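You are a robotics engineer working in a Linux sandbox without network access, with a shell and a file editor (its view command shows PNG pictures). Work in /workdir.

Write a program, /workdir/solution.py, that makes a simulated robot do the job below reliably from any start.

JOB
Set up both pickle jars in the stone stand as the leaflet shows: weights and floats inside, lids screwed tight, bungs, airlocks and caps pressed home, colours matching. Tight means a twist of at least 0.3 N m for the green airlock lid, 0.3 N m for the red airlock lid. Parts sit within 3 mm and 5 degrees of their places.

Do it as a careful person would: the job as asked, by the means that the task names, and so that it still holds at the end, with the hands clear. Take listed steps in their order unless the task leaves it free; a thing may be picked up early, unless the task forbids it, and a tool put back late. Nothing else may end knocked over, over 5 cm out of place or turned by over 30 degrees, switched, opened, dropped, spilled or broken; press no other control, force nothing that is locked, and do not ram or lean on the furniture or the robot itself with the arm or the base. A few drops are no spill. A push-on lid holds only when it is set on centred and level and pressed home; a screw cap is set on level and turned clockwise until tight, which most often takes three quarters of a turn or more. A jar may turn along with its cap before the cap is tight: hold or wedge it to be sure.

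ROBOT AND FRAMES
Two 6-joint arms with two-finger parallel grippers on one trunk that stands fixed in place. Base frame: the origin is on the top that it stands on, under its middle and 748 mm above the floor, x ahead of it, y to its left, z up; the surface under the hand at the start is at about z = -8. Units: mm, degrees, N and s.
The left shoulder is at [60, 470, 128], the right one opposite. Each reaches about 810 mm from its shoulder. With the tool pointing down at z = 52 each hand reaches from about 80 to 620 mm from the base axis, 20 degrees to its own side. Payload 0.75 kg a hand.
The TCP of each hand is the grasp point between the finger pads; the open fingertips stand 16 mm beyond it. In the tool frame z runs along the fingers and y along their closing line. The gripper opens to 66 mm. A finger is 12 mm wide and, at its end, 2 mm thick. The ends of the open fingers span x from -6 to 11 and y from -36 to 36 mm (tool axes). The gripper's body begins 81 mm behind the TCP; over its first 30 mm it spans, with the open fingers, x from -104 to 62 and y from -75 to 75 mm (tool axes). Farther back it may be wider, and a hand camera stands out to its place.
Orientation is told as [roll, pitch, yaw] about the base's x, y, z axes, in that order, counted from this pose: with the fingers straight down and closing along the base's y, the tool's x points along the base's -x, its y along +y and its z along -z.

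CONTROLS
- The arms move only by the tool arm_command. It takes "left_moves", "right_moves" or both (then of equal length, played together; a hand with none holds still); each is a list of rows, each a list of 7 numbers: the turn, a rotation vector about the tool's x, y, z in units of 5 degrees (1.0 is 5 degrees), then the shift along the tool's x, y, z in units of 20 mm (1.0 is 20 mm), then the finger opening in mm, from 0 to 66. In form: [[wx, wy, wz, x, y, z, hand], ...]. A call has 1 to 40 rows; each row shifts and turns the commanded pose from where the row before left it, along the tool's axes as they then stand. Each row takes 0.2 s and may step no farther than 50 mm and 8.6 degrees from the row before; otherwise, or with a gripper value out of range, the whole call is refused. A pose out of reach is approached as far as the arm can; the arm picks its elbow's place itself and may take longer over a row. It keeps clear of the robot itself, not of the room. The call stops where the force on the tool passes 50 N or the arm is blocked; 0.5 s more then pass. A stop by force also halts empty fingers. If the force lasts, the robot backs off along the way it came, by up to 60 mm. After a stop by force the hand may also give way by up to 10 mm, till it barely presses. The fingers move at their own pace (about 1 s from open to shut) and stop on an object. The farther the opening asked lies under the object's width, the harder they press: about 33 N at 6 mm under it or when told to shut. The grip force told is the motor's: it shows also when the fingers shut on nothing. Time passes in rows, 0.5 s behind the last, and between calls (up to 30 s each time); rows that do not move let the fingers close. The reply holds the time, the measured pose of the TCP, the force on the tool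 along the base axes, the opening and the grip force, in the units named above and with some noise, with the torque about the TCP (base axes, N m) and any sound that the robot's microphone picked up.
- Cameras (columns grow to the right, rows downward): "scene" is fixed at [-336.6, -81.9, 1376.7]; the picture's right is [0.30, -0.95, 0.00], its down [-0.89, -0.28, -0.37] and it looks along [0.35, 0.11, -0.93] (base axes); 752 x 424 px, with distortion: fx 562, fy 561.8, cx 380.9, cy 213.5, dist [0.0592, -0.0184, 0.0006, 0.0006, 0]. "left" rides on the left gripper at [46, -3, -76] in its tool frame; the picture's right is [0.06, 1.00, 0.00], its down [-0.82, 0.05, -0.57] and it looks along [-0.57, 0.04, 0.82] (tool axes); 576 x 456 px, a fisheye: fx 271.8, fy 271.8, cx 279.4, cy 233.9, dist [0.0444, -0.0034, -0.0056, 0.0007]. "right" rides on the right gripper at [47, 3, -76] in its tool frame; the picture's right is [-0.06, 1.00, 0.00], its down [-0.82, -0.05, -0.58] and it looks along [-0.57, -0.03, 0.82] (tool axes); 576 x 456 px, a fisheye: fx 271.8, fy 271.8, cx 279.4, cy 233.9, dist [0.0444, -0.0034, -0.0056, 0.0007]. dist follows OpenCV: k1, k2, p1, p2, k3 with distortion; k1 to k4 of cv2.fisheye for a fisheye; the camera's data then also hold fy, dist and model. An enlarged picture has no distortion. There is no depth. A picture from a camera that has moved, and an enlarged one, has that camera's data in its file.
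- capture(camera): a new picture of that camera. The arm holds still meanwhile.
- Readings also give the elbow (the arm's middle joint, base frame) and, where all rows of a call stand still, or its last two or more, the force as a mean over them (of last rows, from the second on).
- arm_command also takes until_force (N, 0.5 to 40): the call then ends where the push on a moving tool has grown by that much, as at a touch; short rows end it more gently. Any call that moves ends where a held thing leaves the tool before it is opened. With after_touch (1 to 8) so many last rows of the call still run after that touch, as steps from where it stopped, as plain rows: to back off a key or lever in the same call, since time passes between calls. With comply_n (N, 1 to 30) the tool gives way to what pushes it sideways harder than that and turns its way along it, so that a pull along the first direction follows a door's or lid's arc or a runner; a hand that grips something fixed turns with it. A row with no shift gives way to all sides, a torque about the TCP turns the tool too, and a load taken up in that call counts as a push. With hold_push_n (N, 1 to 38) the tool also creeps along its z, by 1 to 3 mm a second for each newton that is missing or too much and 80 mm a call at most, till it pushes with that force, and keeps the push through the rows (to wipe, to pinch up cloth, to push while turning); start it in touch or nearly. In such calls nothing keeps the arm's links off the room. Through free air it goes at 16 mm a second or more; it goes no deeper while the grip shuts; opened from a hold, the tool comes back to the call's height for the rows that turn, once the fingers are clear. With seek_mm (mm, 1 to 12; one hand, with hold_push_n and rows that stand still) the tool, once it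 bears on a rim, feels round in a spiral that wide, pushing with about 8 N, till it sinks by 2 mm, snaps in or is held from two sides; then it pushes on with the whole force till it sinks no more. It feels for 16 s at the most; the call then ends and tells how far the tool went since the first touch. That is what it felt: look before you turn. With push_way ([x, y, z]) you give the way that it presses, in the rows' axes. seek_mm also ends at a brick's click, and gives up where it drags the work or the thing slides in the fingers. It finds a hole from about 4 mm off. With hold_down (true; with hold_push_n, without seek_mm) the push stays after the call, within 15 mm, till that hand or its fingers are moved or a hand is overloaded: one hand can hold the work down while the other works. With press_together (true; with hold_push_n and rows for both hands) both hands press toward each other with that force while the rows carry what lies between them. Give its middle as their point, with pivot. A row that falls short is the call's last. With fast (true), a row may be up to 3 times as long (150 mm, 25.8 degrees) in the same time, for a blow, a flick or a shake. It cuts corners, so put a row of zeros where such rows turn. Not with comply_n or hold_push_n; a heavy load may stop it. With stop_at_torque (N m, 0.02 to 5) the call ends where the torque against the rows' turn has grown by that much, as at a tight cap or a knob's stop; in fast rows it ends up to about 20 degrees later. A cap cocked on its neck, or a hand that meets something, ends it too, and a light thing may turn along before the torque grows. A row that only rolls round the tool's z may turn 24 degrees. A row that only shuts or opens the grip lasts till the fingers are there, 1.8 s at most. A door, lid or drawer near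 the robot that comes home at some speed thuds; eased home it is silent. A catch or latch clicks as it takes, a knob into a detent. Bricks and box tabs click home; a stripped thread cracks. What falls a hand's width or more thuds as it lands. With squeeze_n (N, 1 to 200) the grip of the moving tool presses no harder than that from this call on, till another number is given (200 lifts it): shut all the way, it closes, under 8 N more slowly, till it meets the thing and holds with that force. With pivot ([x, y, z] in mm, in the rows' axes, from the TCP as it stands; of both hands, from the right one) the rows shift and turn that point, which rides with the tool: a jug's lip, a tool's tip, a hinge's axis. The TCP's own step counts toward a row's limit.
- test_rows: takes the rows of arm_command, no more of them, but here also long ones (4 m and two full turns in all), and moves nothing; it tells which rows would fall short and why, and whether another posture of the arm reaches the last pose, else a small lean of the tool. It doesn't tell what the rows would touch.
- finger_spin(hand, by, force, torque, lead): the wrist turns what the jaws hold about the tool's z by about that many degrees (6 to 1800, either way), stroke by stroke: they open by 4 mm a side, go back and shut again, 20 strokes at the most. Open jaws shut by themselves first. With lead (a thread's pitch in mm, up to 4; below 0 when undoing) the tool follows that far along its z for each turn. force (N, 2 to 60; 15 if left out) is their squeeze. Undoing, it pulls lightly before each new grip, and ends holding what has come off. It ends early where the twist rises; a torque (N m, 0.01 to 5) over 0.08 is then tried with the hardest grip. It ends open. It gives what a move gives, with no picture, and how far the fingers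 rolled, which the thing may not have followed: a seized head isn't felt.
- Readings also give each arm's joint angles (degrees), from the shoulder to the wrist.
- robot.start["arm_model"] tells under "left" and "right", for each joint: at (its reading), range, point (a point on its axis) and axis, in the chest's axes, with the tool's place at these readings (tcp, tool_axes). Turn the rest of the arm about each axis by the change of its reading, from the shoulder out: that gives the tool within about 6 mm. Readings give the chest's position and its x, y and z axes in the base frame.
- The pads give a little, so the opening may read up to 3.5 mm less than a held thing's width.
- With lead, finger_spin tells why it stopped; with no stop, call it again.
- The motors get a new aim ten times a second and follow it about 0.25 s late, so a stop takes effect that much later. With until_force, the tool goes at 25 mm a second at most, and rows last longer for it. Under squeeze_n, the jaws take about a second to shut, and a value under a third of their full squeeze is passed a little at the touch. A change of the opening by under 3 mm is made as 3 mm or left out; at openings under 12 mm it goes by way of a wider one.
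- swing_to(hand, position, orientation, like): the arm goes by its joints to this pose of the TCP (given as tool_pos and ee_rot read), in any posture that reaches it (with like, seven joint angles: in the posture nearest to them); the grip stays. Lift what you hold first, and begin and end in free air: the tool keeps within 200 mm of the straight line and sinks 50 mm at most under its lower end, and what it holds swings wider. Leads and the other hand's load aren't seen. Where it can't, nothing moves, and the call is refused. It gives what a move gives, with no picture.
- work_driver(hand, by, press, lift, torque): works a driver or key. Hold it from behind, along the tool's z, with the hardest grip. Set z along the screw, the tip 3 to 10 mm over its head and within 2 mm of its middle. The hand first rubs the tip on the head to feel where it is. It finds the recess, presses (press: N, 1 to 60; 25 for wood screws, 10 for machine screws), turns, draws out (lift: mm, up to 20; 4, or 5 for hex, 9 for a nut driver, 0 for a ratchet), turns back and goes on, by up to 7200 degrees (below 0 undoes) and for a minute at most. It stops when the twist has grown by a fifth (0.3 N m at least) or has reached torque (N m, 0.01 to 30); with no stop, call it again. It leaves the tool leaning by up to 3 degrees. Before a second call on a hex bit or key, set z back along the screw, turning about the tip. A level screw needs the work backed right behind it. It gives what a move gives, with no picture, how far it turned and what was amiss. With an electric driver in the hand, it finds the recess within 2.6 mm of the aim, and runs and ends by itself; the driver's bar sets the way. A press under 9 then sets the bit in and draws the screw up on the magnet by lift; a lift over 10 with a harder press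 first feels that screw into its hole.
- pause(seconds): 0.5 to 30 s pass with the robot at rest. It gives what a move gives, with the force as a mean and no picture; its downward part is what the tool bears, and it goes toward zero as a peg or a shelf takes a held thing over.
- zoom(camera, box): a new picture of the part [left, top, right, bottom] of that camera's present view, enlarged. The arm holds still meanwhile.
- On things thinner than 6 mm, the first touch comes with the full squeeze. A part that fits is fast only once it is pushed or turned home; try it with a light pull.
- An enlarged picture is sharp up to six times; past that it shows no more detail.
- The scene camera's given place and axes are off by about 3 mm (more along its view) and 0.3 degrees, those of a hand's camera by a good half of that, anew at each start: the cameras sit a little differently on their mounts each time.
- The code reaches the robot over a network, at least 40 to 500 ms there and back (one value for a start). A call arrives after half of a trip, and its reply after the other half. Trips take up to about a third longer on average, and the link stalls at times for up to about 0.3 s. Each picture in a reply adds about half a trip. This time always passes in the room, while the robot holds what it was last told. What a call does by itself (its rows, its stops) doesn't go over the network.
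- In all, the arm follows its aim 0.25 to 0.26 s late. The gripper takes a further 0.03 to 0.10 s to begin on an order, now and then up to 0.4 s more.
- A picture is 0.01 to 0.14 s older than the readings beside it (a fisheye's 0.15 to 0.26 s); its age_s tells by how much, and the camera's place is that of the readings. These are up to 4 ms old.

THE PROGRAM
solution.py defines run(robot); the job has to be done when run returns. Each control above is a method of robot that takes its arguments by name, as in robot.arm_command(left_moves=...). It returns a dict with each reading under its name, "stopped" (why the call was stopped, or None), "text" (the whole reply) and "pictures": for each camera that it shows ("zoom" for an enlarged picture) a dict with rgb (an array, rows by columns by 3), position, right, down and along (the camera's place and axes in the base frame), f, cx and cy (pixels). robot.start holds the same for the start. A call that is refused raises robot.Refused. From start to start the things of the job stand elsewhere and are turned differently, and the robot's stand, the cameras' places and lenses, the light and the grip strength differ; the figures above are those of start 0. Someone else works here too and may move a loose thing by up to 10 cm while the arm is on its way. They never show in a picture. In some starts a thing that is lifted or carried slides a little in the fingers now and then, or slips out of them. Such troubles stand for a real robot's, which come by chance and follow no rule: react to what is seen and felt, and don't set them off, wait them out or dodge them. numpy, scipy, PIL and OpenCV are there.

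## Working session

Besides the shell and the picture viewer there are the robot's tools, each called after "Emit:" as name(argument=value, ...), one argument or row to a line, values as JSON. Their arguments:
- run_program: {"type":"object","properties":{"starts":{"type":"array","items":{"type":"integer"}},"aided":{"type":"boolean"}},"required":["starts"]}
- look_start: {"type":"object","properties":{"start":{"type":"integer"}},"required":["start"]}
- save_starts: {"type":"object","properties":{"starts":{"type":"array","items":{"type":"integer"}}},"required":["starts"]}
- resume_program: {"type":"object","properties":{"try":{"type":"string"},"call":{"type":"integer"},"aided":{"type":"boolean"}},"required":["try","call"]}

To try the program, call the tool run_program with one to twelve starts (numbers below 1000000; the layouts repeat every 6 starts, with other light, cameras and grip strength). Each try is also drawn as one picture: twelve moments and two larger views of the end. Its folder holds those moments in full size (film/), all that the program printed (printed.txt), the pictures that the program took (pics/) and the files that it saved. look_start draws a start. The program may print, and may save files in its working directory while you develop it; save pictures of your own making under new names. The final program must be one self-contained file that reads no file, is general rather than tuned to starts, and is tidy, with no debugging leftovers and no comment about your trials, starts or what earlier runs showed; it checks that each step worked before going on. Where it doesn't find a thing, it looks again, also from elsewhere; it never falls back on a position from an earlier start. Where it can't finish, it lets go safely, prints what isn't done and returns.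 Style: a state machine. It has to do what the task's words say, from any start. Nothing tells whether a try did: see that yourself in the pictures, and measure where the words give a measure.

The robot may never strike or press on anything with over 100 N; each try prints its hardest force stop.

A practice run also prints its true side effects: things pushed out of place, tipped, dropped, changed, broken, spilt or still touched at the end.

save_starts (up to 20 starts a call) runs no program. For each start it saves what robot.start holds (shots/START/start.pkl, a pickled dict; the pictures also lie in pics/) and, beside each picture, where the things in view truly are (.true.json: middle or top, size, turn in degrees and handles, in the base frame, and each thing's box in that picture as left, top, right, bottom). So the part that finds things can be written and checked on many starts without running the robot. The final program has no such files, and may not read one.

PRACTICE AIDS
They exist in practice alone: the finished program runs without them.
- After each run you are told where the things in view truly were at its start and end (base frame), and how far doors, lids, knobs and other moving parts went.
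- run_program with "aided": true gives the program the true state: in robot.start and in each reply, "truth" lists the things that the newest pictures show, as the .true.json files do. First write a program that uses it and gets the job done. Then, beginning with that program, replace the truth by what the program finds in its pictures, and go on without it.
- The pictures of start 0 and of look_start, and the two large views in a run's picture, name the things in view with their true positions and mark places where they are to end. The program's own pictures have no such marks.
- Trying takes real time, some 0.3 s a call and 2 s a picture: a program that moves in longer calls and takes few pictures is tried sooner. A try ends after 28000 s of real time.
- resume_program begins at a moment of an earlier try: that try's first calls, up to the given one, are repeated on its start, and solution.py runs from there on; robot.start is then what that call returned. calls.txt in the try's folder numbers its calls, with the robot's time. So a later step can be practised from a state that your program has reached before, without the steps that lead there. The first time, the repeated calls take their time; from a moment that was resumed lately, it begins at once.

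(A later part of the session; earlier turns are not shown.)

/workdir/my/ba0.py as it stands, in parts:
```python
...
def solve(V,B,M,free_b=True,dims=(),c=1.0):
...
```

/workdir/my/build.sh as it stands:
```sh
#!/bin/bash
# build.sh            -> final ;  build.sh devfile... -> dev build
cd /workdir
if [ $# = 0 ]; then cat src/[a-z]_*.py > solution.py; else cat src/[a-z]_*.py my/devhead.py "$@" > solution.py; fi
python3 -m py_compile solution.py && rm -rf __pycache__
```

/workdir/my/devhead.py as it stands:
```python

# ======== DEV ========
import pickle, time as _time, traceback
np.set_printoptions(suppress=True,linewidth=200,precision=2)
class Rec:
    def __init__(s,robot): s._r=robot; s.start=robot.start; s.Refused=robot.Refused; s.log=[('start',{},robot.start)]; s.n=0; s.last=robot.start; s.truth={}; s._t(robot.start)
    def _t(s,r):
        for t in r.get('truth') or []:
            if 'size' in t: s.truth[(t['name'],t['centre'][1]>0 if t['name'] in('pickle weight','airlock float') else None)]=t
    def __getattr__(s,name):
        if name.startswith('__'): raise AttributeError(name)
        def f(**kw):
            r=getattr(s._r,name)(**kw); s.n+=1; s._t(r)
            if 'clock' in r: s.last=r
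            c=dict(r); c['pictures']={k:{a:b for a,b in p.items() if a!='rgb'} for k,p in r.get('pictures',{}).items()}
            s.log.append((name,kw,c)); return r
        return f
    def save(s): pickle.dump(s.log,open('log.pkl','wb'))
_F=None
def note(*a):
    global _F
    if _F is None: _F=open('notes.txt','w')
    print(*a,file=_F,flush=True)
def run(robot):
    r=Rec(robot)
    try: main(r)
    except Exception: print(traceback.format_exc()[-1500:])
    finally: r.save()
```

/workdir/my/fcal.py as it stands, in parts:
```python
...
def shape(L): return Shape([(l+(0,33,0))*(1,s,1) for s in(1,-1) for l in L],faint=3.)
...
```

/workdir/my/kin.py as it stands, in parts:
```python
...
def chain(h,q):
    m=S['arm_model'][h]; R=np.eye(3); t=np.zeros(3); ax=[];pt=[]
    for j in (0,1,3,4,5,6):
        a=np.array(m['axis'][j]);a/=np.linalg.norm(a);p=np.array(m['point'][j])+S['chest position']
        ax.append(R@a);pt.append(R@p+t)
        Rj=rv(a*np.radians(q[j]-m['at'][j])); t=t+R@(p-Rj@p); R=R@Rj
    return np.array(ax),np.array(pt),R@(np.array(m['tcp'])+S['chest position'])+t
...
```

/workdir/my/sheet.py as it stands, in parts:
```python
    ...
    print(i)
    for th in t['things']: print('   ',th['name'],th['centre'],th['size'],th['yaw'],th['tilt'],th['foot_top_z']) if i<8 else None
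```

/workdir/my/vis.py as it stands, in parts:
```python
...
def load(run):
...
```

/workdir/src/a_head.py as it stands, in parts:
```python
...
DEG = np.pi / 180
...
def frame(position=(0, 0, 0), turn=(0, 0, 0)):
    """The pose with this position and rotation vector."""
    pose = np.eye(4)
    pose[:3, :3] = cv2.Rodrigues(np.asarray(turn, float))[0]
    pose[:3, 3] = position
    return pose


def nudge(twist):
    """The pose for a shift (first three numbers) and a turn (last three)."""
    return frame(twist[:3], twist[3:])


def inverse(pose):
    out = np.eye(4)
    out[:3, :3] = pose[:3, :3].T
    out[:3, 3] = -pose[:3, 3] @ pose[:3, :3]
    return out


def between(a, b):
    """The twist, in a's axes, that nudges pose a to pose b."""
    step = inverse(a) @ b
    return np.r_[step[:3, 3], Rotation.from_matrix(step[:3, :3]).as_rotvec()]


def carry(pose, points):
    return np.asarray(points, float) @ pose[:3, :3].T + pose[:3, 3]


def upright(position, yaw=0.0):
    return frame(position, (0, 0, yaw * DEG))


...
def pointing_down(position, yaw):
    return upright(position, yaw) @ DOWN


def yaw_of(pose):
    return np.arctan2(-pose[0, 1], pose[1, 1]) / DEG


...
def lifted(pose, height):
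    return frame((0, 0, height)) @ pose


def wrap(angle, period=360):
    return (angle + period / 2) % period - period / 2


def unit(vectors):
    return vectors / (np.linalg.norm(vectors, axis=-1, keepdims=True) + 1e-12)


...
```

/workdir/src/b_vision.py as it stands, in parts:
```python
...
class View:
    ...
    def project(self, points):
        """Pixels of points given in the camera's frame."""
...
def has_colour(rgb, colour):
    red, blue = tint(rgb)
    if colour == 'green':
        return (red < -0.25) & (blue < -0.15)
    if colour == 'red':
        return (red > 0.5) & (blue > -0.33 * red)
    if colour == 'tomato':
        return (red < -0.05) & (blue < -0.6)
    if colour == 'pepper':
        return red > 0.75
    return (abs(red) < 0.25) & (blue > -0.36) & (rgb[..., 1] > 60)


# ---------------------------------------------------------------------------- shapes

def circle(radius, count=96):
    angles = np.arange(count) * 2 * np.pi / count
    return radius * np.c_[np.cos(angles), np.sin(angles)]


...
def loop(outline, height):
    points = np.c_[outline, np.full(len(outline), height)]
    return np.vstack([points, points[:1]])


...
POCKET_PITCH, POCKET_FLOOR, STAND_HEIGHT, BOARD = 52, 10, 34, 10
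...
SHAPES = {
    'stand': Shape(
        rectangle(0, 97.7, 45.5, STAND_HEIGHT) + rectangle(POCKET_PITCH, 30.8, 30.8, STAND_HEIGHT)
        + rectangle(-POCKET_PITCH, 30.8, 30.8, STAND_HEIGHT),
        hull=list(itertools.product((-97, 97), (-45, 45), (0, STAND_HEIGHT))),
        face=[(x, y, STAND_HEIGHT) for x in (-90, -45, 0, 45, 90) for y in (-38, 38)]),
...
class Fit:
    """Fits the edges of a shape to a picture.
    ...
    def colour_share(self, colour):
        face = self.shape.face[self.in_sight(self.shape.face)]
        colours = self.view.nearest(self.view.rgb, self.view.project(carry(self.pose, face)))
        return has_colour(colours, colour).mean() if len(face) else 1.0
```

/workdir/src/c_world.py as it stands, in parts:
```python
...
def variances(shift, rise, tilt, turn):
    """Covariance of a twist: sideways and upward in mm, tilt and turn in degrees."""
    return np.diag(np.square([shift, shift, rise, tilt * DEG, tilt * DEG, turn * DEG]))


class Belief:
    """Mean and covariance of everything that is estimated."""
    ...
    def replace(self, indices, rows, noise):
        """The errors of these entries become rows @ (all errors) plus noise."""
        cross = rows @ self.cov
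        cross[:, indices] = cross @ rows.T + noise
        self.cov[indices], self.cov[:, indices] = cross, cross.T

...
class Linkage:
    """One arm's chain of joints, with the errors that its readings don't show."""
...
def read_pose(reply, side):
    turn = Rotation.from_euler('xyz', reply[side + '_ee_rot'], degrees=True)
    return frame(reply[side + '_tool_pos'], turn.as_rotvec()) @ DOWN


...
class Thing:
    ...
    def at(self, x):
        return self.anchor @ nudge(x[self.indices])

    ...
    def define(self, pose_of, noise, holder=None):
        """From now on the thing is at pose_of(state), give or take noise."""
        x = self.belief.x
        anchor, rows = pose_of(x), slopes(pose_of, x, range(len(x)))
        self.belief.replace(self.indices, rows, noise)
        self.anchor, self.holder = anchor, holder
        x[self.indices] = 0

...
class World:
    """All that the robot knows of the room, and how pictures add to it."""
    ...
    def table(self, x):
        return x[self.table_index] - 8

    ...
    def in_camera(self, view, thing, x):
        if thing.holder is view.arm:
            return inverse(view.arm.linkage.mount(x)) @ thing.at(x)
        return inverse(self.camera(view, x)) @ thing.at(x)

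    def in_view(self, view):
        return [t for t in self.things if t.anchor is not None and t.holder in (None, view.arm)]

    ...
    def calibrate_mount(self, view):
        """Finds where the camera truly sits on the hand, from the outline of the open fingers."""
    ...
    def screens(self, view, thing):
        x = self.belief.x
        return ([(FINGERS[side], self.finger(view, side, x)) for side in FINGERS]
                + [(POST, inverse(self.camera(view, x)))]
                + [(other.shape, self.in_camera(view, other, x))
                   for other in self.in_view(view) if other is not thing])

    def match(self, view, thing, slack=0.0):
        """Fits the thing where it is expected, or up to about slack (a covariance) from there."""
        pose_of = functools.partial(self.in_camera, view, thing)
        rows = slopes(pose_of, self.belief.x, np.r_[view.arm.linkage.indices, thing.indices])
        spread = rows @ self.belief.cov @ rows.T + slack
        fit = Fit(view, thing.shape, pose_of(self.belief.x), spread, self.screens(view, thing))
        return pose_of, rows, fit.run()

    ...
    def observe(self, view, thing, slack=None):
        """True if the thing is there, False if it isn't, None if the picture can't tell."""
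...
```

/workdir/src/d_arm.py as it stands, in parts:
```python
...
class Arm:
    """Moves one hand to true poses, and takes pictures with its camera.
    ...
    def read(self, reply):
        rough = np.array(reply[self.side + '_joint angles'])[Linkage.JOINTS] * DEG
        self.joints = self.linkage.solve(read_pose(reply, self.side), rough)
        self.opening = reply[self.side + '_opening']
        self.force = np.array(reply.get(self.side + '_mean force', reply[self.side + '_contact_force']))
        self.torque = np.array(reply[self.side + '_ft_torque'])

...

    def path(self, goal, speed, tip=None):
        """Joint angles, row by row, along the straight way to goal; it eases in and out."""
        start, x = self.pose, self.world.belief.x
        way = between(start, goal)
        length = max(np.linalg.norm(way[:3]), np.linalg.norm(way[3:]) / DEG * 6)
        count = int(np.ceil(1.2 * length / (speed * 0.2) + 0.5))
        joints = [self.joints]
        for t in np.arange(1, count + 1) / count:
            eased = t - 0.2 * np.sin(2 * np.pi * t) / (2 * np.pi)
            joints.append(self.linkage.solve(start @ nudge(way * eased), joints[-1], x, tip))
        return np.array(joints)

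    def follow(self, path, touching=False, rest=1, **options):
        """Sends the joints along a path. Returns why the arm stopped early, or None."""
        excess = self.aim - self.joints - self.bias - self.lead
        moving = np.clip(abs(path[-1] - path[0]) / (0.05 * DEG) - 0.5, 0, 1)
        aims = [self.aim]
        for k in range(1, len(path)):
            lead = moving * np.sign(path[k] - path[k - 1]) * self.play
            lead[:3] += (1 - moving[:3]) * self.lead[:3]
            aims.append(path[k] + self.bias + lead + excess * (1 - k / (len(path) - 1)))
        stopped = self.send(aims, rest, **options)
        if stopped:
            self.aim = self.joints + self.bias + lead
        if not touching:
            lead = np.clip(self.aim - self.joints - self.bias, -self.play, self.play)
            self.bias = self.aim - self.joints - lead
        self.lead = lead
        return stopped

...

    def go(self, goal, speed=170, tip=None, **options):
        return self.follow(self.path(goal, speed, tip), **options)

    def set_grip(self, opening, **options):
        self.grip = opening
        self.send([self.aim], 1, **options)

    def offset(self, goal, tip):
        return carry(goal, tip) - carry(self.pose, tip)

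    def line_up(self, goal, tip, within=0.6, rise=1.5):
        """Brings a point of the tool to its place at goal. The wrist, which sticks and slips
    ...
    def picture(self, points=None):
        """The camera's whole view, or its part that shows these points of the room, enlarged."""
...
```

View /workdir/start0/pics/000_scene.png

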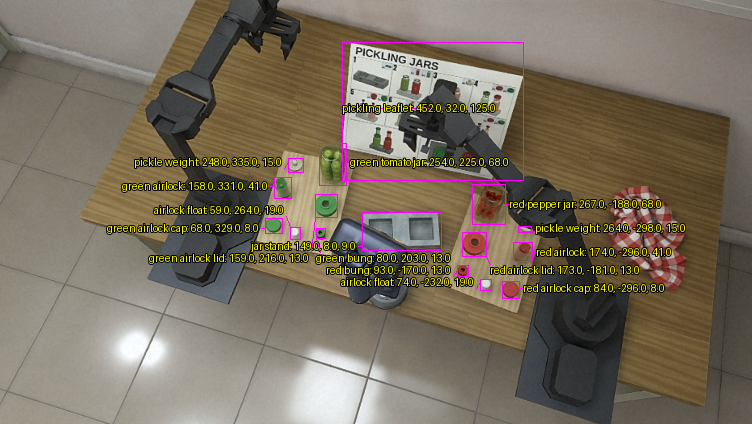

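```bash
cd /workdir && cat my/e5.py | head -30; cat > my/kq.py <<'E'
from dv import *
for run in sorted(glob.glob('runs/010_start*[1345]'))+['runs/008_start0','runs/009_start7']:
    log=pickle.load(open(run+'/log.pkl','rb')); start=log[0][2]
    for h in('left','right'):
        L=Linkage(start,h,Belief()); cmd=read_pose(start,h); D=[];T=[]
        for n,kw,r in log[1:]:
            if h+'_moves' not in kw: continue
            if r['stopped'] or 'hold_push_n' in kw: break
            for row in kw[h+'_moves']: cmd=cmd@frame(np.array(row[3:6])*20,np.array(row[:3])*5*DEG)
            q=L.solve(read_pose(r,h),np.array(r[h+'_joint angles'])[L.JOINTS]*DEG); a=L.solve(cmd,q)
            links,tool=L.chain(q); ax=np.array([l[:3,:3]@x for l,x in zip(links,L.axes)]); J=np.c_[np.cross(ax,(tool[:3,3]-np.array([l[:3,3] for l in links]))/1000),ax]
            D.append(a-q); T.append(J@np.r_[r[h+'_contact_force'],r[h+'_ft_torque']])
        D=np.array(D);T=np.array(T)
        if len(D)<8: continue
        F=[np.polyfit(D[:,i],T[:,i],1) for i in range(6)]
        print(run,h,len(D),'K',np.array([f[0] for f in F]).round(),'res',np.array([np.std(T[:,i]-np.polyval(F[i],D[:,i])) for i in range(6)]),'sd',T.std(0))
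print(log[5][2]['text']); print(log[5][2].keys())
E
python3 my/kq.py
```

```text
def main(robot):
    w=World(); arms=[Arm(robot,h,w) for h in('left','right')]
    for a in arms: a.go(pointing_down((250,a.outward*400,280),0))
    a=arms[0]; L=a.linkage
    def send(aims,rest=1):
        ps=[L.tool(q) for q in [a.aim]+list(aims)]; st=[between(p,q) for p,q in zip(ps,ps[1:])]+[np.zeros(6)]*rest
        r=robot.arm_command(left_moves=np.array([[*s[3:]/DEG/5,*s[:3]/20,66] for s in st]).tolist()); a.read(r); a.aim=aims[-1]
    for g in (pointing_down((160,70,170),-90),pointing_down((200,-30,240),-70)):
        a.go(g); qg=L.solve(g,a.joints); 
        down=L.solve(lifted(g,-1),qg)-qg; note('down per mm',down/DEG)
        def rep(tag): note(tag,'err',between(g,a.pose)[:3],'dq',(a.joints-qg)/DEG)
        for mode in('ramp','slowramp','degauss'):
            aim=a.aim.copy()
            for k in range(5):
                if mode=='degauss':
                    A=np.array([.8,1.8,1.3,.8,.8,.8])*DEG
                    send([aim+A*f for f in(1,1,-.8,-.8,.62,.62,-.46,-.46,.32,.32,-.2,-.2,.1,0)])
                else:
                    b=-np.array([1.2,3.2,2.0*np.sign(down[2]),1.2,1.4*np.sign(down[4]),1.2])*DEG
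                    fs=(1,1,.7,.4,.15,0) if mode=='ramp' else (1,1,.8,.6,.45,.3,.2,.1,0)
                    send([aim+b*f for f in (.5,)+fs])
                rep(mode); 
                aim=aim+(qg-a.joints)*(1 if k<2 else .7)
            for k in range(2):
                send([a.aim+down*1.5,a.aim+down*3,a.aim+down*4.5]); rep('   on')
runs/010_start1 left 32 K [   1.   -4. -237.    2.   11.    0.] res [0.18 0.54 1.03 0.14 1.13 0.02] sd [0.18 0.54 1.99 0.15 1.13 0.02]
runs/010_start1 right 44 K [  -1.    1. -244.   -4.    9.    0.] res [0.19 0.64 0.91 0.16 1.27 0.02] sd [0.19 0.64 2.3  0.16 1.27 0.02]
runs/010_start3 left 39 K [  -7.    6. -231.   -1.   21.    1.] res [0.15 0.55 0.98 0.12 1.23 0.03] sd [0.16 0.56 2.3  0.12 1.24 0.03]
runs/010_start3 right 30 K [  -3.    5. -197.    0.   64.    0.] res [0.21 0.48 1.03 0.18 0.99 0.02] sd [0.21 0.49 1.96 0.18 1.03 0.02]
runs/010_start4 left 27 K [   3.   -8. -235.   -3.  -32.    0.] res [0.15 0.64 0.96 0.11 1.08 0.02] sd [0.15 0.65 2.1  0.11 1.08 0.02]
runs/010_start4 right 28 K [  -2.    1. -242.   -2.   33.    1.] res [0.19 0.52 0.79 0.15 1.1  0.02] sd [0.2  0.52 1.97 0.15 1.1  0.03]
runs/010_start5 left 38 K [  -1.    1. -209.   -4.  -13.    0.] res [0.16 0.6  0.87 0.14 1.2  0.02] sd [0.16 0.6  2.12 0.14 1.2  0.02]
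runs/010_start5 right 45 K [ -18.    7. -234.    4.   94.   -1.] res [0.19 0.52 1.02 0.15 1.11 0.03] sd [0.21 0.53 2.18 0.15 1.15 0.03]
runs/008_start0 left 33 K [ -16.  -41. -167.   -5.  -22.   -0.] res [0.21 0.56 0.99 0.12 0.81 0.02] sd [0.21 0.87 1.23 0.12 0.81 0.02]
runs/009_start7 left 45 K [-13.   8. -22. -14.  35.   2.] res [0.28 0.81 1.27 0.11 1.26 0.02] sd [0.29 0.82 1.38 0.13 1.34 0.02]
clock: 15.7
left_tool_pos: [159.9, 71.1, 169.0]
left_ee_rot: [0.0, -0.2, -90.2]
left_contact_force: [0.0, -0.5, 4.1]
left_ft_torque: [0.2, -0.05, -0.06]
left_opening: 65.9
left_grasp_force: 0.1
left_joint angles: [75.9, 10.6, 0.0, 87.6, 0.1, 81.6, -14.3]
left_elbow: [88.0, 360.1, 411.9]
right_tool_pos: [248.4, -403.1, 280.1]
right_ee_rot: [0.7, 0.1, 0.1]
right_contact_force: [6.2, 2.3, 3.2]
right_ft_torque: [-0.01, -0.25, -0.03]
right_opening: 65.9
right_grasp_force: 0.1
right_joint angles: [18.8, -29.2, 0.0, 107.5, 0.8, 101.6, 18.9]
right_elbow: [-29.0, -499.9, 419.1]
left joints allow a turn about the tool's z of: [160.0, -190.0]
chest position: [0.1, 0.0, 128.0]
chest axes: [[1.0, 0.0, 0.0], [0.0, 1.0, 0.0], [0.0, 0.0, 1.0]]
dict_keys(['stopped', 'text', 'clock', 'left_tool_pos', 'left_ee_rot', 'left_contact_force', 'left_ft_torque', 'left_opening', 'left_grasp_force', 'left_joint angles', 'left_elbow', 'right_tool_pos', 'right_ee_rot', 'right_contact_force', 'right_ft_torque', 'right_opening', 'right_grasp_force', 'right_joint angles', 'right_elbow', "left joints allow a turn about the tool's z of", 'chest position', 'chest axes', 'truth', 'pictures'])
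```

```bash
cd /workdir && cat > my/lay.py <<'E'
from dv import *
for s in range(6):
    T=json.load(open(f'shots/{s}/pics/000_scene.true.json'))
    T=T if isinstance(T,list) else T.get('things',T)
    print(s,'; '.join(f"{t['name'].replace('airlock ','').replace('pickle ','')[:10]} {t['centre'][0]:.0f},{t['centre'][1]:.0f}"+(f" y{t['yaw']:.0f}" if t['name'].split()[-1] in('jar','stand','leaflet') else '') for t in T if 'size' in t))
E
python3 my/lay.py; python3 -c "
import json;T=json.load(open('/workdir/shots/1/pics/000_scene.true.json'));print([t for t in T if 'size' not in t][:3]);print(T[3])"
```

```text
0 jar stand 149,8 y-71; green toma 254,225 y-84; weight 248,335; float 59,264; red pepper 267,-188 y-94; weight 264,-298; float 74,-232; green lid 159,216; green bung 80,203; green airl 158,331; green cap 68,329; red lid 173,-181; red bung 93,-170; red airloc 174,-296; red cap 84,-296; pickling l 452,32 y-86
1 jar stand 158,-9 y-68; green toma 217,181 y-87; weight 215,291; float 24,228; red pepper 281,-193 y-86; weight 293,-302; float 95,-263; green lid 122,175; green bung 42,166; green airl 125,291; green cap 35,291; red lid 186,-199; red bung 106,-199; red airloc 203,-313; red cap 114,-325; pickling l 430,-45 y-84
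2 jar stand 164,13 y-69; green toma 236,210 y-91; weight 243,320; float 47,270; red pepper 211,-168 y-94; weight 208,-278; float 17,-211; green lid 141,211; green bung 61,207; green airl 153,326; green cap 63,333; red lid 117,-160; red bung 37,-149; red airloc 118,-276; red cap 27,-275
3 jar stand 223,-15 y-93; green toma 262,217 y-86; weight 259,327; float 69,261; red pepper 215,-189 y-88; weight 224,-299; float 27,-255; green lid 168,210; green bung 88,199; green airl 169,325; green cap 79,325; red lid 120,-193; red bung 40,-191; red airloc 135,-307; red cap 45,-317; pickling l 438,-36 y-101
4 jar stand 168,-22 y-82; green toma 194,178 y-85; weight 190,288; float 0,220; red pepper 192,-202 y-92; weight 193,-312; float 0,-254; green lid 99,170; green bung 20,158; green airl 100,285; green cap 9,284; red lid 97,-199; red bung 17,-191; red airloc 103,-314; red cap 13,-317; pickling l 381,-1 y-91
5 jar stand 130,-1 y-101; green toma 227,190 y-89; weight 231,300; float 37,245; red pepper 210,-191 y-100; weight 197,-300; float 13,-216; green lid 133,188; green bung 53,182; green airl 141,304; green cap 51,308; red lid 116,-175; red bung 38,-157; red airloc 107,-290; red cap 17,-281
['time_s', 'things']Traceback (most recent call last):
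  File "<string>", line 2, in <module>
    import json;T=json.load(open('/workdir/shots/1/pics/000_scene.true.json'));print([t for t in T if 'size' not in t][:3]);print(T[3])
                                                                                                                                  ~^^^
KeyError: 3
```

```bash
cd /workdir && python3 - <<'E'
import cv2,numpy as np
ims=[cv2.resize(cv2.imread(f'shots/{s}/pics/000_scene.png')[180:330,300:480],None,fx=2.4,fy=2.4,interpolation=cv2.INTER_CUBIC) for s in (0,5,3)]
cv2.imwrite('my/m.png',np.hstack(ims))
E
```

```text
(no output)
```

View /workdir/my/m.png

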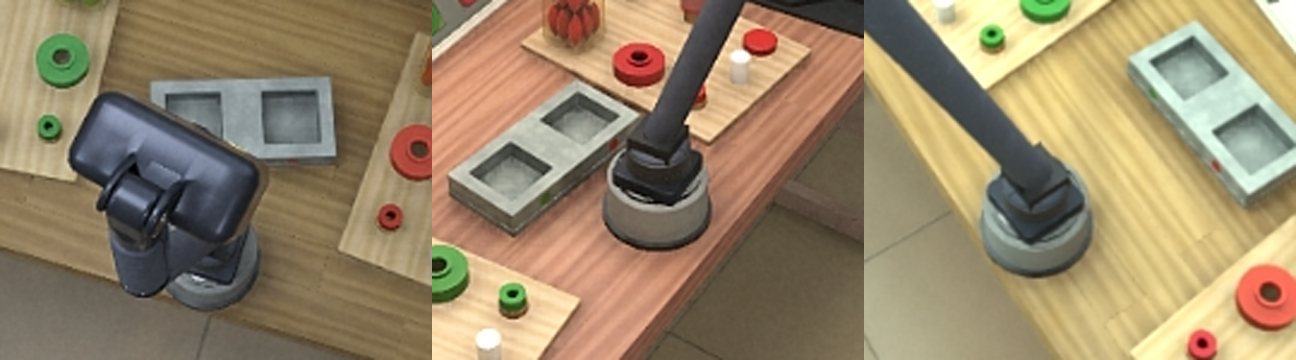

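```bash
cd /workdir && python3 - <<'E'
import re
s=open('src/b_vision.py').read()
old=s[s.index("    if colour == 'green':"):s.index("# ---------------------------------------------------------------------------- shapes")]
new='''    if colour == 'green':
        return (red < -0.24) & (blue < -0.22)
    if colour == 'red':
        return (red > 0.4) & (blue > -0.45)
    if colour == 'tomato':
        return (red < 0.15) & (blue < -0.36)
    if colour == 'pepper':
        return red > 0.28
    return (abs(red) < 0.22) & (blue > -0.27) & (rgb[..., 1] > 50)


'''
s=s.replace(old,new); open('src/b_vision.py','w').write(s)
s=open('src/d_arm.py').read()
old=s[s.index("    def path(self"):s.index("    def follow(")]
new='''    def path(self, goals, speed, tip=None):
        """Joint angles, row by row, along straight ways through the goals; it eases in and out."""
        poses, x = [self.pose, *np.reshape(goals, (-1, 4, 4))], self.world.belief.x
        ways = [between(a, b) for a, b in zip(poses, poses[1:])]
        marks = np.cumsum([0] + [max(np.linalg.norm(way[:3]), np.linalg.norm(way[3:]) / DEG * 6, 1e-3)
                                 for way in ways])
        count = int(np.ceil(1.2 * marks[-1] / (speed * 0.2) + 0.5))
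        joints = [self.joints]
        for t in np.arange(1, count + 1) / count:
            eased = t - 0.2 * np.sin(2 * np.pi * t) / (2 * np.pi)
            leg, part = divmod(np.interp(eased * marks[-1] - 1e-6, marks, range(len(marks))), 1)
            joints.append(self.linkage.solve(poses[int(leg)] @ nudge(ways[int(leg)] * part),
                                             joints[-1], x, tip))
        return np.array(joints)

'''
s=s.replace(old,new).replace("def go(self, goal, speed","def go(self, goals, speed").replace("return self.follow(self.path(goal, speed, tip), **options)","return self.follow(self.path(goals, speed, tip), **options)")
open('src/d_arm.py','w').write(s)
E
cat > src/e_room.py <<'E'
# ---------------------------------------------------------------------------- keeping clear

class Route:
    """Plans where one hand, with what it carries, can be without touching anything."""

    def __init__(self, arm):
        self.arm, self.world = arm, arm.world

    def slabs(self):
        """The hand as boxes in the tool's axes: x from, x to, half width, height over the TCP."""
        jaw = self.arm.opening / 2
        slabs = [(-8, 14, jaw + 8, -16), (-22, 21, jaw + 18, 12), (-26, 22, jaw + 45, 32),
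                 (20, 66, 25, 55), (-104, 62, 75, 78)]
        for load in self.world.things:
            if load.holder is self.arm:
                size = load.shape.radius + 3
                slabs.append((-size, size, size, -load.pose[2, 3]))
        return np.array(slabs, float)

    def obstacles(self, ignored):
        """Upright cylinders: x, y, radius, top."""
        things = [(*t.pose[:2, 3], t.shape.radius, t.pose[2, 3] + t.shape.height)
                  for t in self.world.things
                  if t.anchor is not None and t.holder is None and t not in ignored]
        return np.array(things + [(0, 0, 50, 80), (0, 0, 24, 900)])

    def gaps(self, pose, ignored=()):
        """For each obstacle and slab: the gap sideways, and the TCP height that clears its top."""
        obstacles, slabs = self.obstacles(ignored), self.slabs()
        x, y = ((obstacles[:, :2] - pose[:2, 3]) @ pose[:2, :2]).T[..., None]
        gaps = np.hypot(np.maximum(np.maximum(slabs[:, 0] - x, x - slabs[:, 1]), 0),
                        np.maximum(abs(y) - slabs[:, 2], 0)) - obstacles[:, 2:3]
        return gaps, obstacles[:, 3:] - slabs[:, 3]

    def room(self, pose, ignored):
        gaps, heights = self.gaps(pose, ignored)
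        return np.maximum(gaps, pose[2, 3] - heights).min()

    def free_yaws(self, position, ignored, yaws):
        """How much room the hand has at each yaw; none where the wrist can't take that yaw."""
        rooms = []
        for yaw in yaws:
            way = position[:2] - self.arm.linkage.points[0, :2]
            roll = wrap(yaw - np.arctan2(way[1], way[0]) / DEG, 720)
            rooms.append(self.room(pointing_down(position, yaw), ignored) if abs(roll) < 162 else -99)
        return np.array(rooms)

    def best_yaw(self, position, ignored, yaws=range(-130, 131, 10)):
        """The yaw with enough room that best points the hand's bulk across the table."""
        yaws = np.array(yaws, float)
        merit = np.minimum(self.free_yaws(position, ignored, yaws), 22)
        return yaws[np.argmax(merit - 0.03 * abs(yaws + 90 * self.arm.outward))]

    def travel(self, goal, speed=170):
        """Goes up, across and down to goal. Returns why the arm stopped early, or None."""
        start = self.arm.pose
        count = int(max(np.linalg.norm((goal - start)[:2, 3]) / 25, abs(yaw_of(goal) - yaw_of(start)) / 15))
        poses, height = [], max(start[2, 3], goal[2, 3])
        for t in np.linspace(0, 1, count + 2):
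            pose = pointing_down(start[:3, 3] + t * (goal - start)[:3, 3],
                                 yaw_of(start) + t * (yaw_of(goal) - yaw_of(start)))
            while 0 < t < 1 and self.gaps(pose)[0][-1].min() < 8:
                pose[:2, 3] += 3 * unit(pose[:2, 3])
            gaps, heights = self.gaps(pose)
            height = max(height, *(heights[:-1][gaps[:-1] < 25] + 22), 0)
            poses.append(pose)
        return self.arm.go([lifted(pose, height - pose[2, 3]) for pose in poses] + [goal], speed)


E
cat >> my/devhead.py <<'E'
class _P(pickle.Pickler):
    def persistent_id(s,o):
        if isinstance(o,Rec): return ('rec',)
        if isinstance(o,type) and globals().get(o.__name__) is o: return ('cls',o.__name__)
        if isinstance(o,Shape): return ('shape',[k for k in SHAPES if SHAPES[k] is o][0])
        if isinstance(o,np.ndarray) and o.ndim==3 and o.shape[0]>300: return ('img',)
def dump(obj,robot,tag):
    with open(f'state_{robot.n+robot.base}.pkl','wb') as f: _P(f).dump(obj)
    note('== call',robot.n+robot.base,tag,'t',robot.last['clock'])
def load(path,robot):
    class U(pickle.Unpickler):
        def persistent_load(s,p): return robot if p[0]=='rec' else None if p[0]=='img' else globals()[p[1]] if p[0]=='cls' else SHAPES[p[1]]
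    robot.base=int(path.split('_')[-1][:-4])
    return U(open(path,'rb')).load()
Rec.base=0
def tname(t):
    if t.kind=='stand': return ('jar stand',None)
    if t.kind in('weight','float'): return ({'weight':'pickle weight','float':'airlock float'}[t.kind],t.colour=='green')
    return (t.colour+' '+{'jar':{'green':'tomato jar','red':'pepper jar'}[t.colour],'lid':'airlock lid','cap':'airlock cap'}.get(t.kind,t.kind),None)
def tru(robot,t):
    u=robot.truth.get(tname(t))
    return np.full(5,np.nan) if u is None else np.array([*u['centre'],u.get('yaw',0),u.get('tilt',0)],float)
def draw(w,v,things,name):
    im=np.clip(v.rgb[:,:,::-1],0,255).astype(np.uint8).copy()
    for t in things:
        if t.anchor is None: continue
        f=Fit(v,t.shape,w.in_camera(v,t,w.belief.x),np.eye(6),w.screens(v,t))
        for u in v.project(carry(f.pose,f.points)): cv2.circle(im,tuple(u.round().astype(int)),1,(255,0,255) if t.holder is None else (255,255,0),-1)
    cv2.imwrite(name+'.jpg',im)
E
cat > my/e6.py <<'E'
H={'jar':(0,92,58,200,'stand',34,10),'weight':(0,30,13,20,'jar',132,104),'lid':(0,19.5,58,200,'jar',132,118),'bung':(1,27,25,200,'lid',22,10),
   'airlock':(2,66,33,20,'bung',19,1),'float':(0,41.5,22,8,'airlock',73,40),'cap':(0,18.5,39,20,'airlock',73,64)}
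def box(t,m=12,arm=None):
    r=t.shape.radius+m; P=t.pose if t.holder is None else t.holder.pose@t.pose
    return carry(P,list(itertools.product((-r,r),(-r,r),(0,t.shape.height))))
def look(robot,w,a,things,tag,m=12,pts=None):
    v=a.picture(np.vstack([box(t,m) for t in things]) if pts is None else pts if len(pts) else None); out=[]
    for t in things+[t for t in w.in_view(v) if t not in things and not t.covered]:
        f=w.match(v,t)[2]; r=w.observe(v,t)
        if t in things: out.append(f'{t.kind}:{r}'+(f' sup{f.support:.2f} sur{f.surprise:.1f} sh{f.share:.2f} c{f.colour_share(t.looks):.1f} {f.twist[:3].round(1)}{(f.twist[3:]/DEG).round(1)}' if f else ''))
    note('  look',robot.n+robot.base,tag,*out); draw(w,v,w.in_view(v),f'v{robot.n+robot.base:03d}_{tag}')
def rep(robot,a,g,tip,tag,t=None):
    note('   ',tag,'off',-a.offset(g,tip).round(1),'ang',(between(g,a.pose)[3:]/DEG).round(1),'F',a.force,'T',a.torque,'op',a.opening,'' if t is None else tru(robot,t),robot.last['stopped'] or '',[l for l in robot.last['text'].split('\n') if 'sound' in l or 'heard' in l] or '')
def setup(robot):
    w=World(); arms=[Arm(robot,h,w) for h in('left','right')]
    for a in arms: w.calibrate_mount(a.wide_view); a.go(pointing_down((250,a.outward*400,280),0))
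    robot.capture(camera='scene')
    stand=w.new('stand'); kits=[{k:w.new(k,c) for k in H} for c in('green','red')]
    z0=robot.truth[('jar stand',None)]['foot_top_z'][0]
    for a,kit in zip(arms,kits):
        s=a.outward; kit['stand']=stand
        for x,y,z,yaw in((150,300,270,-90),(60,250,230,-65),(170,120,250,-90)):
            a.go(pointing_down((x,s*y,z),s*yaw)); 
            if x==150:
                a.picture()
                for t in kit.values():
                    if t.anchor is None:
                        u=tru(robot,t); P=upright((*u[:2],z0+(0 if t is stand else 10+H[t.kind][0])),u[3]); t.define(lambda x,P=P:P,variances(.5,.4,1. if t.kind=='airlock' else .15,.5))
            look(robot,w,a,[kit[k] for k in('lid','cap','weight','float','bung','airlock','jar')] if y>200 else [stand],'survey')
        a.go(pointing_down((200,s*330,260),-s*90))
    return w,arms,kits
def pick(robot,w,a,kit,k):
    t=kit[k]; R=Route(a); rest,hold,width,sq,onto,mouth,seat=H[k]
    a.grip=min(66,width+22)
    P=t.pose; yaw=R.best_yaw(P[:3,3]+(0,0,hold),[t],[wrap(yaw_of(P),90)+90*i for i in(-1,0,1)] if k=='jar' else range(-130,131,10)); dy=yaw-yaw_of(P)
    G=lambda:pointing_down(carry(t.pose,(0,0,hold)),yaw_of(t.pose)+dy if k=='jar' else yaw)@frame((-2,0,0))
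    over=t.shape.height-hold+16; note('pick',t,'yaw',round(yaw))
    R.travel(lifted(G(),over+50)); look(robot,w,a,[t],'hover')
    a.go(lifted(G(),over+8),100); look(robot,w,a,[t],'near'); tip=(2,0,12)
    a.line_up(lifted(G(),over+8),tip,1.2,4); a.go(lifted(G(),3),50); a.line_up(G(),tip,1,1.3); rep(robot,a,G(),tip,'at grip',t)
    a.set_grip(0,squeeze_n=sq); rep(robot,a,G(),tip,'shut',t); q=a.joints
    def inhand(x):
        T=inverse(a.linkage.tool(q,x))@t.at(x); T[1,3]-=carry(T,(0,0,hold-8))[1]; return T
    t.define(inhand,variances(.6,.6,1.,1),a)
    a.go(lifted(G(),45),60); rep(robot,a,lifted(G(),45),tip,'lifted',t); look(robot,w,a,[t],'held',6,[] if k=='jar' else None)
    note('    inhand',t.pose[:3,3],'axis',t.pose[:2,2]/DEG)
def bring(robot,w,a,kit,k):
    t=kit[k]; R=Route(a); rest,hold,width,sq,onto,mouth,seat=H[k]; b=kit[onto]
    ox=POCKET_PITCH*np.sign(b.pose[1,0])*a.outward if k=='jar' else 0
    yaw=R.best_yaw(carry(b.pose,(ox,0,seat+hold)),[kit[j] for j in kit if kit[j].covered]+[b,kit['stand']],[wrap(yaw_of(b.pose),90)+90*i for i in(-1,0,1)] if k=='jar' else range(-130,131,10))
    spin=wrap(yaw-yaw_of(b.pose@inverse(t.pose))); spin=90*round(spin/90) if k=='jar' else spin
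    S=lambda h:b.pose@upright((ox,0,h),spin)@inverse(t.pose)
    note('bring',t,'yaw',round(yaw)); pts=lambda:np.vstack([box(t,4),carry(b.pose,loop(circle(min(b.shape.radius,40)+8,8),mouth)+(ox,0,0))]) if k!='jar' else []
    R.travel(S(mouth+30)@frame((-25,0,0))); look(robot,w,a,[b,t],'aside',pts=pts())
    a.go(S(mouth+12),60); look(robot,w,a,[b,t],'above',pts=pts())
    tip=t.pose[:3,3]; a.line_up(S(mouth+3.5),tip); rep(robot,a,S(mouth),tip,'lined',t); note('      base',tru(robot,b))
    return S,tip,b,pts
def release(robot,w,a,t,b,S,tip,pts,mouth,op):
    q=a.joints; held=t.anchor.copy(); t.define(lambda x:a.linkage.tool(q,x)@held@nudge(x[t.indices]),variances(1,3 if t.kind!='float' else 9,1.5,2)); b.covered=b.kind!='stand'
    a.set_grip(op); rep(robot,a,S(mouth),tip,'open',t); a.go(lifted(a.pose,70 if t.kind=='jar' else 45),50); look(robot,w,a,[t],'placed')
    note('    rel',between(b.pose,t.pose)[:3],'truth',tru(robot,t),tru(robot,b))
def main(robot):
    w,arms,kits=setup(robot); a,kit=arms[0],kits[0]
    for k in('jar','weight','lid'):
        dump((w,arms,kits),robot,'pick '+k); pick(robot,w,a,kit,k); dump((w,arms,kits),robot,'bring '+k)
        S,tip,b,pts=bring(robot,w,a,kit,k); t=kit[k]; rest,hold,width,sq,onto,mouth,seat=H[k]
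        for h in np.arange(mouth-3,seat-(8 if k!='lid' else 0),-5.):
            a.go(S(h),25,touching=True,rest=2); rep(robot,a,S(mouth),tip,f'aim {h-mouth}',t)
        if k=='lid': break
        look(robot,w,a,[t],'in',pts=pts()); a.go(a.pose,25,touching=True)
        release(robot,w,a,t,b,S,tip,pts,mouth,min(66,width+8))
    dump((w,arms,kits),robot,'screw')
E
my/build.sh my/e6.py
```

```text
(no output)
```

Emit:
run_program(
  starts=[0],
  aided=true,
)

```text
start 0: the program ran to its end; ended at 207 s after 113 calls; force stops 1, the hardest at 50 N; side effects: none; picture: runs/011_start0/film.png
truly, at the start (base frame, mm): jar stand middle [149.0, 8.0, 9.0], turned -71.0 degrees; green tomato jar middle [254.0, 225.0, 68.0], turned -84.0 degrees; pickle weight middle [248.0, 335.0, 15.0], turned -84.0 degrees; airlock float middle [59.0, 264.0, 19.0], turned -84.0 degrees; red pepper jar middle [267.0, -188.0, 68.0], turned -94.0 degrees; pickle weight middle [264.0, -298.0, 15.0], turned -94.0 degrees; airlock float middle [74.0, -232.0, 19.0], turned -94.0 degrees; green airlock lid middle [159.0, 216.0, 13.0], turned -84.0 degrees; green bung middle [80.0, 203.0, 13.0], turned -84.0 degrees; green airlock middle [158.0, 331.0, 41.0], turned -84.0 degrees; green airlock cap middle [68.0, 329.0, 8.0], turned -84.0 degrees; red airlock lid middle [173.0, -181.0, 13.0], turned -94.0 degrees; red bung middle [93.0, -170.0, 13.0], turned -94.0 degrees; red airlock middle [174.0, -296.0, 41.0], turned -94.0 degrees; red airlock cap middle [84.0, -296.0, 8.0], turned -94.0 degrees; pickling leaflet middle [452.0, 32.0, 125.0], turned -86.0 degrees
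truly, at the end (base frame, mm): jar stand middle [126.0, -21.0, 9.0], turned -55.0 degrees; green tomato jar middle [256.0, 126.0, 21.0], turned -57.0 degrees; pickle weight middle [159.0, 96.0, 5.0], turned 1.0 degrees; airlock float middle [59.0, 264.0, 19.0], turned -84.0 degrees; red pepper jar middle [267.0, -188.0, 68.0], turned -94.0 degrees; pickle weight middle [264.0, -298.0, 15.0], turned -94.0 degrees; airlock float middle [74.0, -232.0, 19.0], turned -94.0 degrees; green airlock lid middle [35.0, 70.0, 3.0], turned -66.0 degrees; green bung middle [80.0, 203.0, 13.0], turned -84.0 degrees; green airlock middle [158.0, 331.0, 41.0], turned -84.0 degrees; green airlock cap middle [68.0, 329.0, 8.0], turned -84.0 degrees; red airlock lid middle [173.0, -181.0, 13.0], turned -94.0 degrees; red bung middle [93.0, -170.0, 13.0], turned -94.0 degrees; red airlock middle [174.0, -296.0, 41.0], turned -94.0 degrees; red airlock cap middle [84.0, -296.0, 8.0], turned -94.0 degrees; tomato board middle [159.0, 271.0, 7.0], turned -84.0 degrees
```

```bash
cd /workdir && cat runs/011*/notes.txt | cut -c1-260
```

```text
  look 6 survey lid:True sup0.98 sur1.1 sh1.00 c1.0 [20.7  8.3  1.9][ 2.  -2.1 -1.2] cap:True sup0.95 sur1.3 sh1.00 c1.0 [ 3.6 -6.   0.5][-0.1 -0.2  3.1] weight:True sup0.88 sur1.0 sh1.00 c1.0 [0.9 0.5 0.6][ 0.   0.2 -0.3] float:True sup0.82 sur1.3 sh1.00 c1.0
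  look 8 survey lid:True sup0.92 sur1.4 sh0.92 c1.0 [ 4.1 -4.6  1.1][-0.1 -0.4 -1. ] cap:True sup1.00 sur1.1 sh1.00 c1.0 [ 0.8 -1.9  0.4][ 0.  -0.2  0.7] weight:True sup0.80 sur1.0 sh1.00 c1.0 [-0.6 -0.1  0.2][0.  0.1 0.2] float:True sup0.71 sur0.5 sh1.00 c1.0
  look 10 survey stand:True sup1.00 sur1.3 sh1.00 c1.0 [ 0.9 -1.3 -1.1][ 0.1 -0.3  0.1]
  look 14 survey lid:True sup0.92 sur0.7 sh1.00 c1.0 [-5.3  8.6  0.1][1.9 0.1 1.1] cap:True sup0.97 sur0.4 sh1.00 c1.0 [ 0.3 -0.2  0.7][-0.1 -0.  -0. ] weight:True sup0.91 sur1.3 sh1.00 c1.0 [0.5 0.7 1.1][ 0.1 -0.1 -0. ] float:True sup0.63 sur1.0 sh1.00 c1.0 [
  look 16 survey lid:True sup0.94 sur1.1 sh0.97 c1.0 [-3.8 -1.5  0.2][-0.1  0.2  0.5] cap:True sup0.99 sur1.0 sh1.00 c1.0 [-0.2 -1.2  0.2][ 0.2  0.1 -0.4] weight:True sup0.85 sur0.3 sh1.00 c1.0 [ 0.1 -0.  -0.2][-0.1 -0.  -0. ] float:True sup0.79 sur0.4 sh1.00 
  look 18 survey stand:True sup1.00 sur0.9 sh1.00 c1.0 [-0.1  1.3 -1.4][0.1 0.1 0.1]
== call 19 pick jar t 38.3
pick green jar yaw -84
  look 21 hover jar:True sup0.66 sur2.3 sh1.00 c1.0 [-0.1 -3.2 -2.4][ 0.1 -0.  -0.2]
  look 23 near jar:True sup0.60 sur1.7 sh1.00 c1.0 [ 0.9 -0.1  1.1][ 0.  -0.2 -0. ]
    at grip off [ 0.1 -0.2 -0.6] ang [-0.1  0.7  0.7] F [ 0.  -0.3 -5.8] T [-0.16 -0.12  0.  ] op 66.0 [254. 225.  68. -84.   0.]  
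    shut off [ 0.4 -1.  -0.6] ang [-0.2  0.5  0.8] F [ 2.02 -3.13 -0.77] T [-0.02 -0.06  0.  ] op 57.6 [255. 225.  69. -84.   0.]  
    lifted off [131.7  98.8  34.8] ang [-1.7 -3.3 34. ] F [ 0.6 -3.9  4.9] T [-0.05 -0.1   0.05] op 57.6 [134. 102.  59. -36.   2.] stopped in row 32 (left hand): the force on the tool passed its limit at 50 N (the readings are from after the stop); the comman
  look 31 held jar:False sup0.31 sur2.8 sh0.98 c1.0 [-0.6 -0.6  1.6][-0.2  0.8 -1.1]
    inhand [ 2.1  -0.33 91.65] axis [0.66 0.22]
== call 31 bring jar t 62.0
bring green jar yaw -71
  look 33 aside stand:None sup0.08 sur0.7 sh0.33 c0.0 [-1.1  0.2 -0.1][0.  0.1 0. ] jar:False sup0.33 sur3.8 sh1.00 c1.0 [-2.5 -0.3  1. ][ 0.1  1.7 -0.1]
  look 35 above stand:None jar:False sup0.34 sur3.8 sh1.00 c1.0 [-2.6  0.   0.7][0.3 1.8 0.1]
    lined off [0.3 0.1 4.2] ang [-0.  -0.1 -0.1] F [  1.5 -10.2  -4.8] T [0.18 0.04 0.04] op 57.6 [131.  60. 102. -73.   3.]  
      base [126. -21.   9. -55.   0.]
    aim -3.0 off [-0.7 -0.5 -1.4] ang [-0.1 -0.5  0.1] F [ 0.2  -2.91 -2.75] T [ 0.12 -0.08  0.  ] op 57.6 [130.  60.  96. -73.   3.]  
    aim -8.0 off [ 1.  -1.4 -3.5] ang [ 0.  -0.9  0.1] F [-0.04 -2.13 -1.7 ] T [ 0.16 -0.05  0.  ] op 57.6 [131.  60.  94. -73.   2.]  
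    aim -13.0 off [ 1.9 -3.4 -3.9] ang [ 0.  -1.3 -0.3] F [ 0.88 -3.26  6.7 ] T [ 0.08 -0.03 -0.03] op 57.6 [132.  58.  93. -72.   2.]  
    aim -18.0 off [ 2.4 -5.6 -4.2] ang [-0.  -1.8 -0.2] F [ 0.89 -3.91 12.82] T [ 0.09 -0.07  0.01] op 57.6 [132.  57.  93. -72.   1.]  
    aim -23.0 off [ 2.7 -8.4 -4.9] ang [ 0.2 -2.6 -0. ] F [ 0.73 -3.32 18.56] T [0.28 0.22 0.  ] op 57.6 [132.  55.  92. -73.   0.]  
    aim -28.0 off [ 3.  -9.  -4.9] ang [ 0.2 -3.2 -0. ] F [ 1.24 -2.66 22.63] T [0.61 0.13 0.02] op 57.6 [133.  55.  92. -73.   0.]  
  look 43 in jar:False sup0.31 sur3.4 sh1.00 c1.0 [-1.1  0.1  2. ][ 0.2  1.1 -0.7]
    open off [136.2  45.1 -74.7] ang [102.5 141.5  -5.2] F [ 0.63 -3.6  -0.96] T [-0.15 -0.02  0.03] op 66.0 [136.  57.  92. -73.   4.]  
  look 47 placed jar:False sup0.32 sur4.2 sh0.99 c0.0 [2.4 0.7 2.7][ 6.  -1.4  3.9]
    rel [-42.92   0.05  29.46] truth [256. 126.  21. -57.  90.] [126. -21.   9. -55.   0.]
== call 47 pick weight t 90.8
pick green weight yaw -40
  look 49 hover weight:True sup0.84 sur1.5 sh1.00 c1.0 [ 0.4 -1.5  1. ][-0.2  0.3 -0. ]
  look 51 near weight:True sup0.84 sur1.0 sh1.00 c1.0 [0.1 0.6 0.4][-0.   0.1  0.1]
    at grip off [-0.5 -0.4 -0.6] ang [ 0.3  0.7 -0.1] F [-4.7  3.4  1.7] T [0.04 0.12 0.07] op 35.0 [248. 335.  15. -84.   0.]  
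    shut off [ 1.3 -0.4 -0.5] ang [ 0.2  0.7 -0.5] F [-2.84  1.98  1.64] T [-0.01  0.17  0.  ] op 12.8 [248. 336.  15. -84.   0.]  
    lifted off [63.2 84.7 -3.5] ang [-1.  -0.7 -0.3] F [-0.5  7.5  0.9] T [-0.21  0.04 -0.03] op 12.8 [ 63.  87.  25. -85.   2.]  
  look 58 held weight:True sup0.94 sur1.0 sh0.62 c1.0 [-0.4 -0.  -0.5][-0.   0.2  0.3]
    inhand [ 3.36  0.33 29.94] axis [ 0.47 -0.42]
== call 58 bring weight t 114.7
bring green weight yaw -90
  look 60 aside jar:False sup0.29 sur2.2 sh0.68 c0.0 [ 0.7 -1.5 -3.8][ 2.6 -1.3  0.2] weight:True sup0.86 sur0.6 sh0.64 c0.8 [ 0.  -0.  -0.1][-0.1 -0.   0.2]
  look 62 above jar:False sup0.38 sur3.1 sh0.66 c0.0 [ 3.4  0.7 -2. ][ 3.7 -0.7  1.3] weight:True sup0.90 sur0.3 sh0.65 c0.8 [ 0. -0. -0.][-0. -0.  0.]
    lined off [0.4 0.4 2.2] ang [-0.1 -0.1  0.1] F [ 0.5 -0.8  2.9] T [0.14 0.05 0.02] op 12.8 [ 133.   57.  167. -135.    4.]  
      base [256. 126.  21. -57.  90.]
    aim -3.0 off [-0.2 -0.3 -4.1] ang [-0.   0.3  0.1] F [ 0.44 -0.58  2.87] T [0.16 0.08 0.01] op 12.8 [ 132.   57.  160. -135.    4.]  
    aim -8.0 off [ 0.2 -0.7 -4.9] ang [-0.   0.1  0.1] F [ 0.42 -7.08  1.57] T [ 0.1  -0.04  0.01] op 12.8 [ 133.   56.  160. -135.    4.]  
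    aim -13.0 off [  0.6  -2.4 -14.1] ang [-0. -0.  0.] F [ 0.43 -0.16  2.75] T [0.2  0.07 0.  ] op 12.8 [ 133.   54.  151. -135.    4.]  
    aim -18.0 off [  0.3  -2.1 -15.4] ang [-0. -0.  0.] F [ 0.98 -7.51  1.5 ] T [ 0.17 -0.03  0.04] op 12.8 [ 133.   54.  149. -135.    4.]  
    aim -23.0 off [  0.8  -3.2 -23.9] ang [ 0.1  0.3 -0.1] F [ 0.5  -0.57  2.94] T [ 0.16  0.03 -0.01] op 12.8 [ 133.   54.  141. -135.    4.]  
    aim -28.0 off [  0.4  -3.8 -24.9] ang [ 0.1  0.1 -0.1] F [ 0.69 -7.35  1.31] T [0.19 0.   0.04] op 12.8 [ 133.   53.  140. -135.    4.]  
    aim -33.0 off [  0.   -5.3 -28.4] ang [ 0.1 -0.5  0.4] F [ 0.37 -6.11  1.52] T [ 0.19 -0.01  0.01] op 12.8 [ 132.   52.  136. -136.    4.]  
  look 75 in weight:True sup0.86 sur0.6 sh0.64 c0.8 [ 0. -0. -0.][-0.1 -0.   0.1]
    open off [127.8  48.4  66. ] ang [126.3 124.8  -3.2] F [ 0.44  0.04 -2.26] T [-0.12 -0.07  0.01] op 20.9 [159.  97.   5.  -2. 133.]  
  look 79 placed weight:False sup0.24 sur1.9 sh0.96 c1.0 [1.5 0.1 2.5][ 1.5 -0.3  0. ]
    rel [  1.85  -1.91 103.25] truth [159.  96.   5.   1. 133.] [256. 126.  21. -57.  90.]
== call 79 pick lid t 149.4
pick green lid yaw -90
  look 81 hover lid:False sup0.04 sur1.7 sh1.00 c0.0 [-1.1 -2.   0.3][-0.2  0.1  0. ]
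  look 83 near lid:False sup0.06 sur0.9 sh0.99 c0.0 [-0.2  0.9 -0.3][0.1 0.1 0. ]
    at grip off [ 1.5 -0.1 -0.3] ang [-0.2 -0.2 -0.3] F [-2.4  5.2  0.7] T [-0.05 -0.01 -0.01] op 66.0 [ 35.  70.   3. -66.   0.]  
    shut off [ 1.7 -0.6 -0.5] ang [-0.2 -0.2 -0.3] F [-1.95  5.02  1.29] T [0.   0.01 0.  ] op 0.0 [ 35.  70.   3. -66.   0.]  
    lifted off [ 27.9 138.5 -25.1] ang [-1.3  0.1 -0.3] F [1.8 6.6 0.6] T [-0.2   0.06  0.02] op 0.0 [ 35.  70.   3. -66.   0.]  
  look 99 held lid:None sup0.06 sur0.8 sh0.40 c0.0 [ 1.  -0.2 -0.2][ 0.3 -0.3 -0.1]
    inhand [ 2.67 -0.04 18.96] axis [-0.32  0.22]
== call 99 bring lid t 183.2
bring green lid yaw -90
  look 101 aside jar:None lid:None sup0.08 sur0.6 sh0.41 c0.0 [0.8 0.1 0.1][ 0.3 -0.2 -0. ]
  look 103 above jar:None lid:False sup0.19 sur3.1 sh0.47 c0.0 [-3.4 -0.8 -1. ][ 1.  -0.2  0.1]
    lined off [-1.5  2.9 -1.1] ang [-0.4  0.   0.2] F [ 1.1 -3.8  2.8] T [0.16 0.09 0.01] op 0.0 [ 35.  70.   3. -66.   0.]  
      base [256. 126.  21. -57.  90.]
    aim -3.0 off [-1.8  0.8 -2.6] ang [-0.2 -0.3  0.2] F [-1.05  4.91 -0.27] T [ 0.18 -0.01  0.02] op 0.0 [ 35.  70.   3. -66.   0.]  
    aim -8.0 off [ -0.8  -1.6 -10.3] ang [-0.1  0.1  0.2] F [-0.26  0.7   2.59] T [ 0.16  0.01 -0.02] op 0.0 [ 35.  70.   3. -66.   0.]  
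    aim -13.0 off [ -1.5  -2.4 -10.1] ang [ 0.1 -0.1  0.2] F [-0.48 -1.05 -0.76] T [ 0.14 -0.05  0.02] op 0.0 [ 35.  70.   3. -66.   0.]  
== call 113 screw t 207.2
```

```bash
cd /workdir && python3 - <<'E'
s=open('my/e6.py').read()
s=s.replace("q=a.joints\n    def inhand","q=a.joints; up=lifted(G(),45)\n    def inhand").replace("a.go(lifted(G(),45),60); rep(robot,a,lifted(G(),45),","a.go(up,60); rep(robot,a,up,")
s=s.replace("q=a.joints; held=t.anchor","g=S(mouth); q=a.joints; held=t.anchor").replace("a.set_grip(op); rep(robot,a,S(mouth),","a.set_grip(op); rep(robot,a,g,")
s=s.replace("note('  look',robot.n+robot.base,tag,*out);","(tag=='survey' or note('  look',robot.n+robot.base,tag,*out));")
open('my/e6.py','w').write(s)
E
my/build.sh my/e6.py
```

```text
(no output)
```

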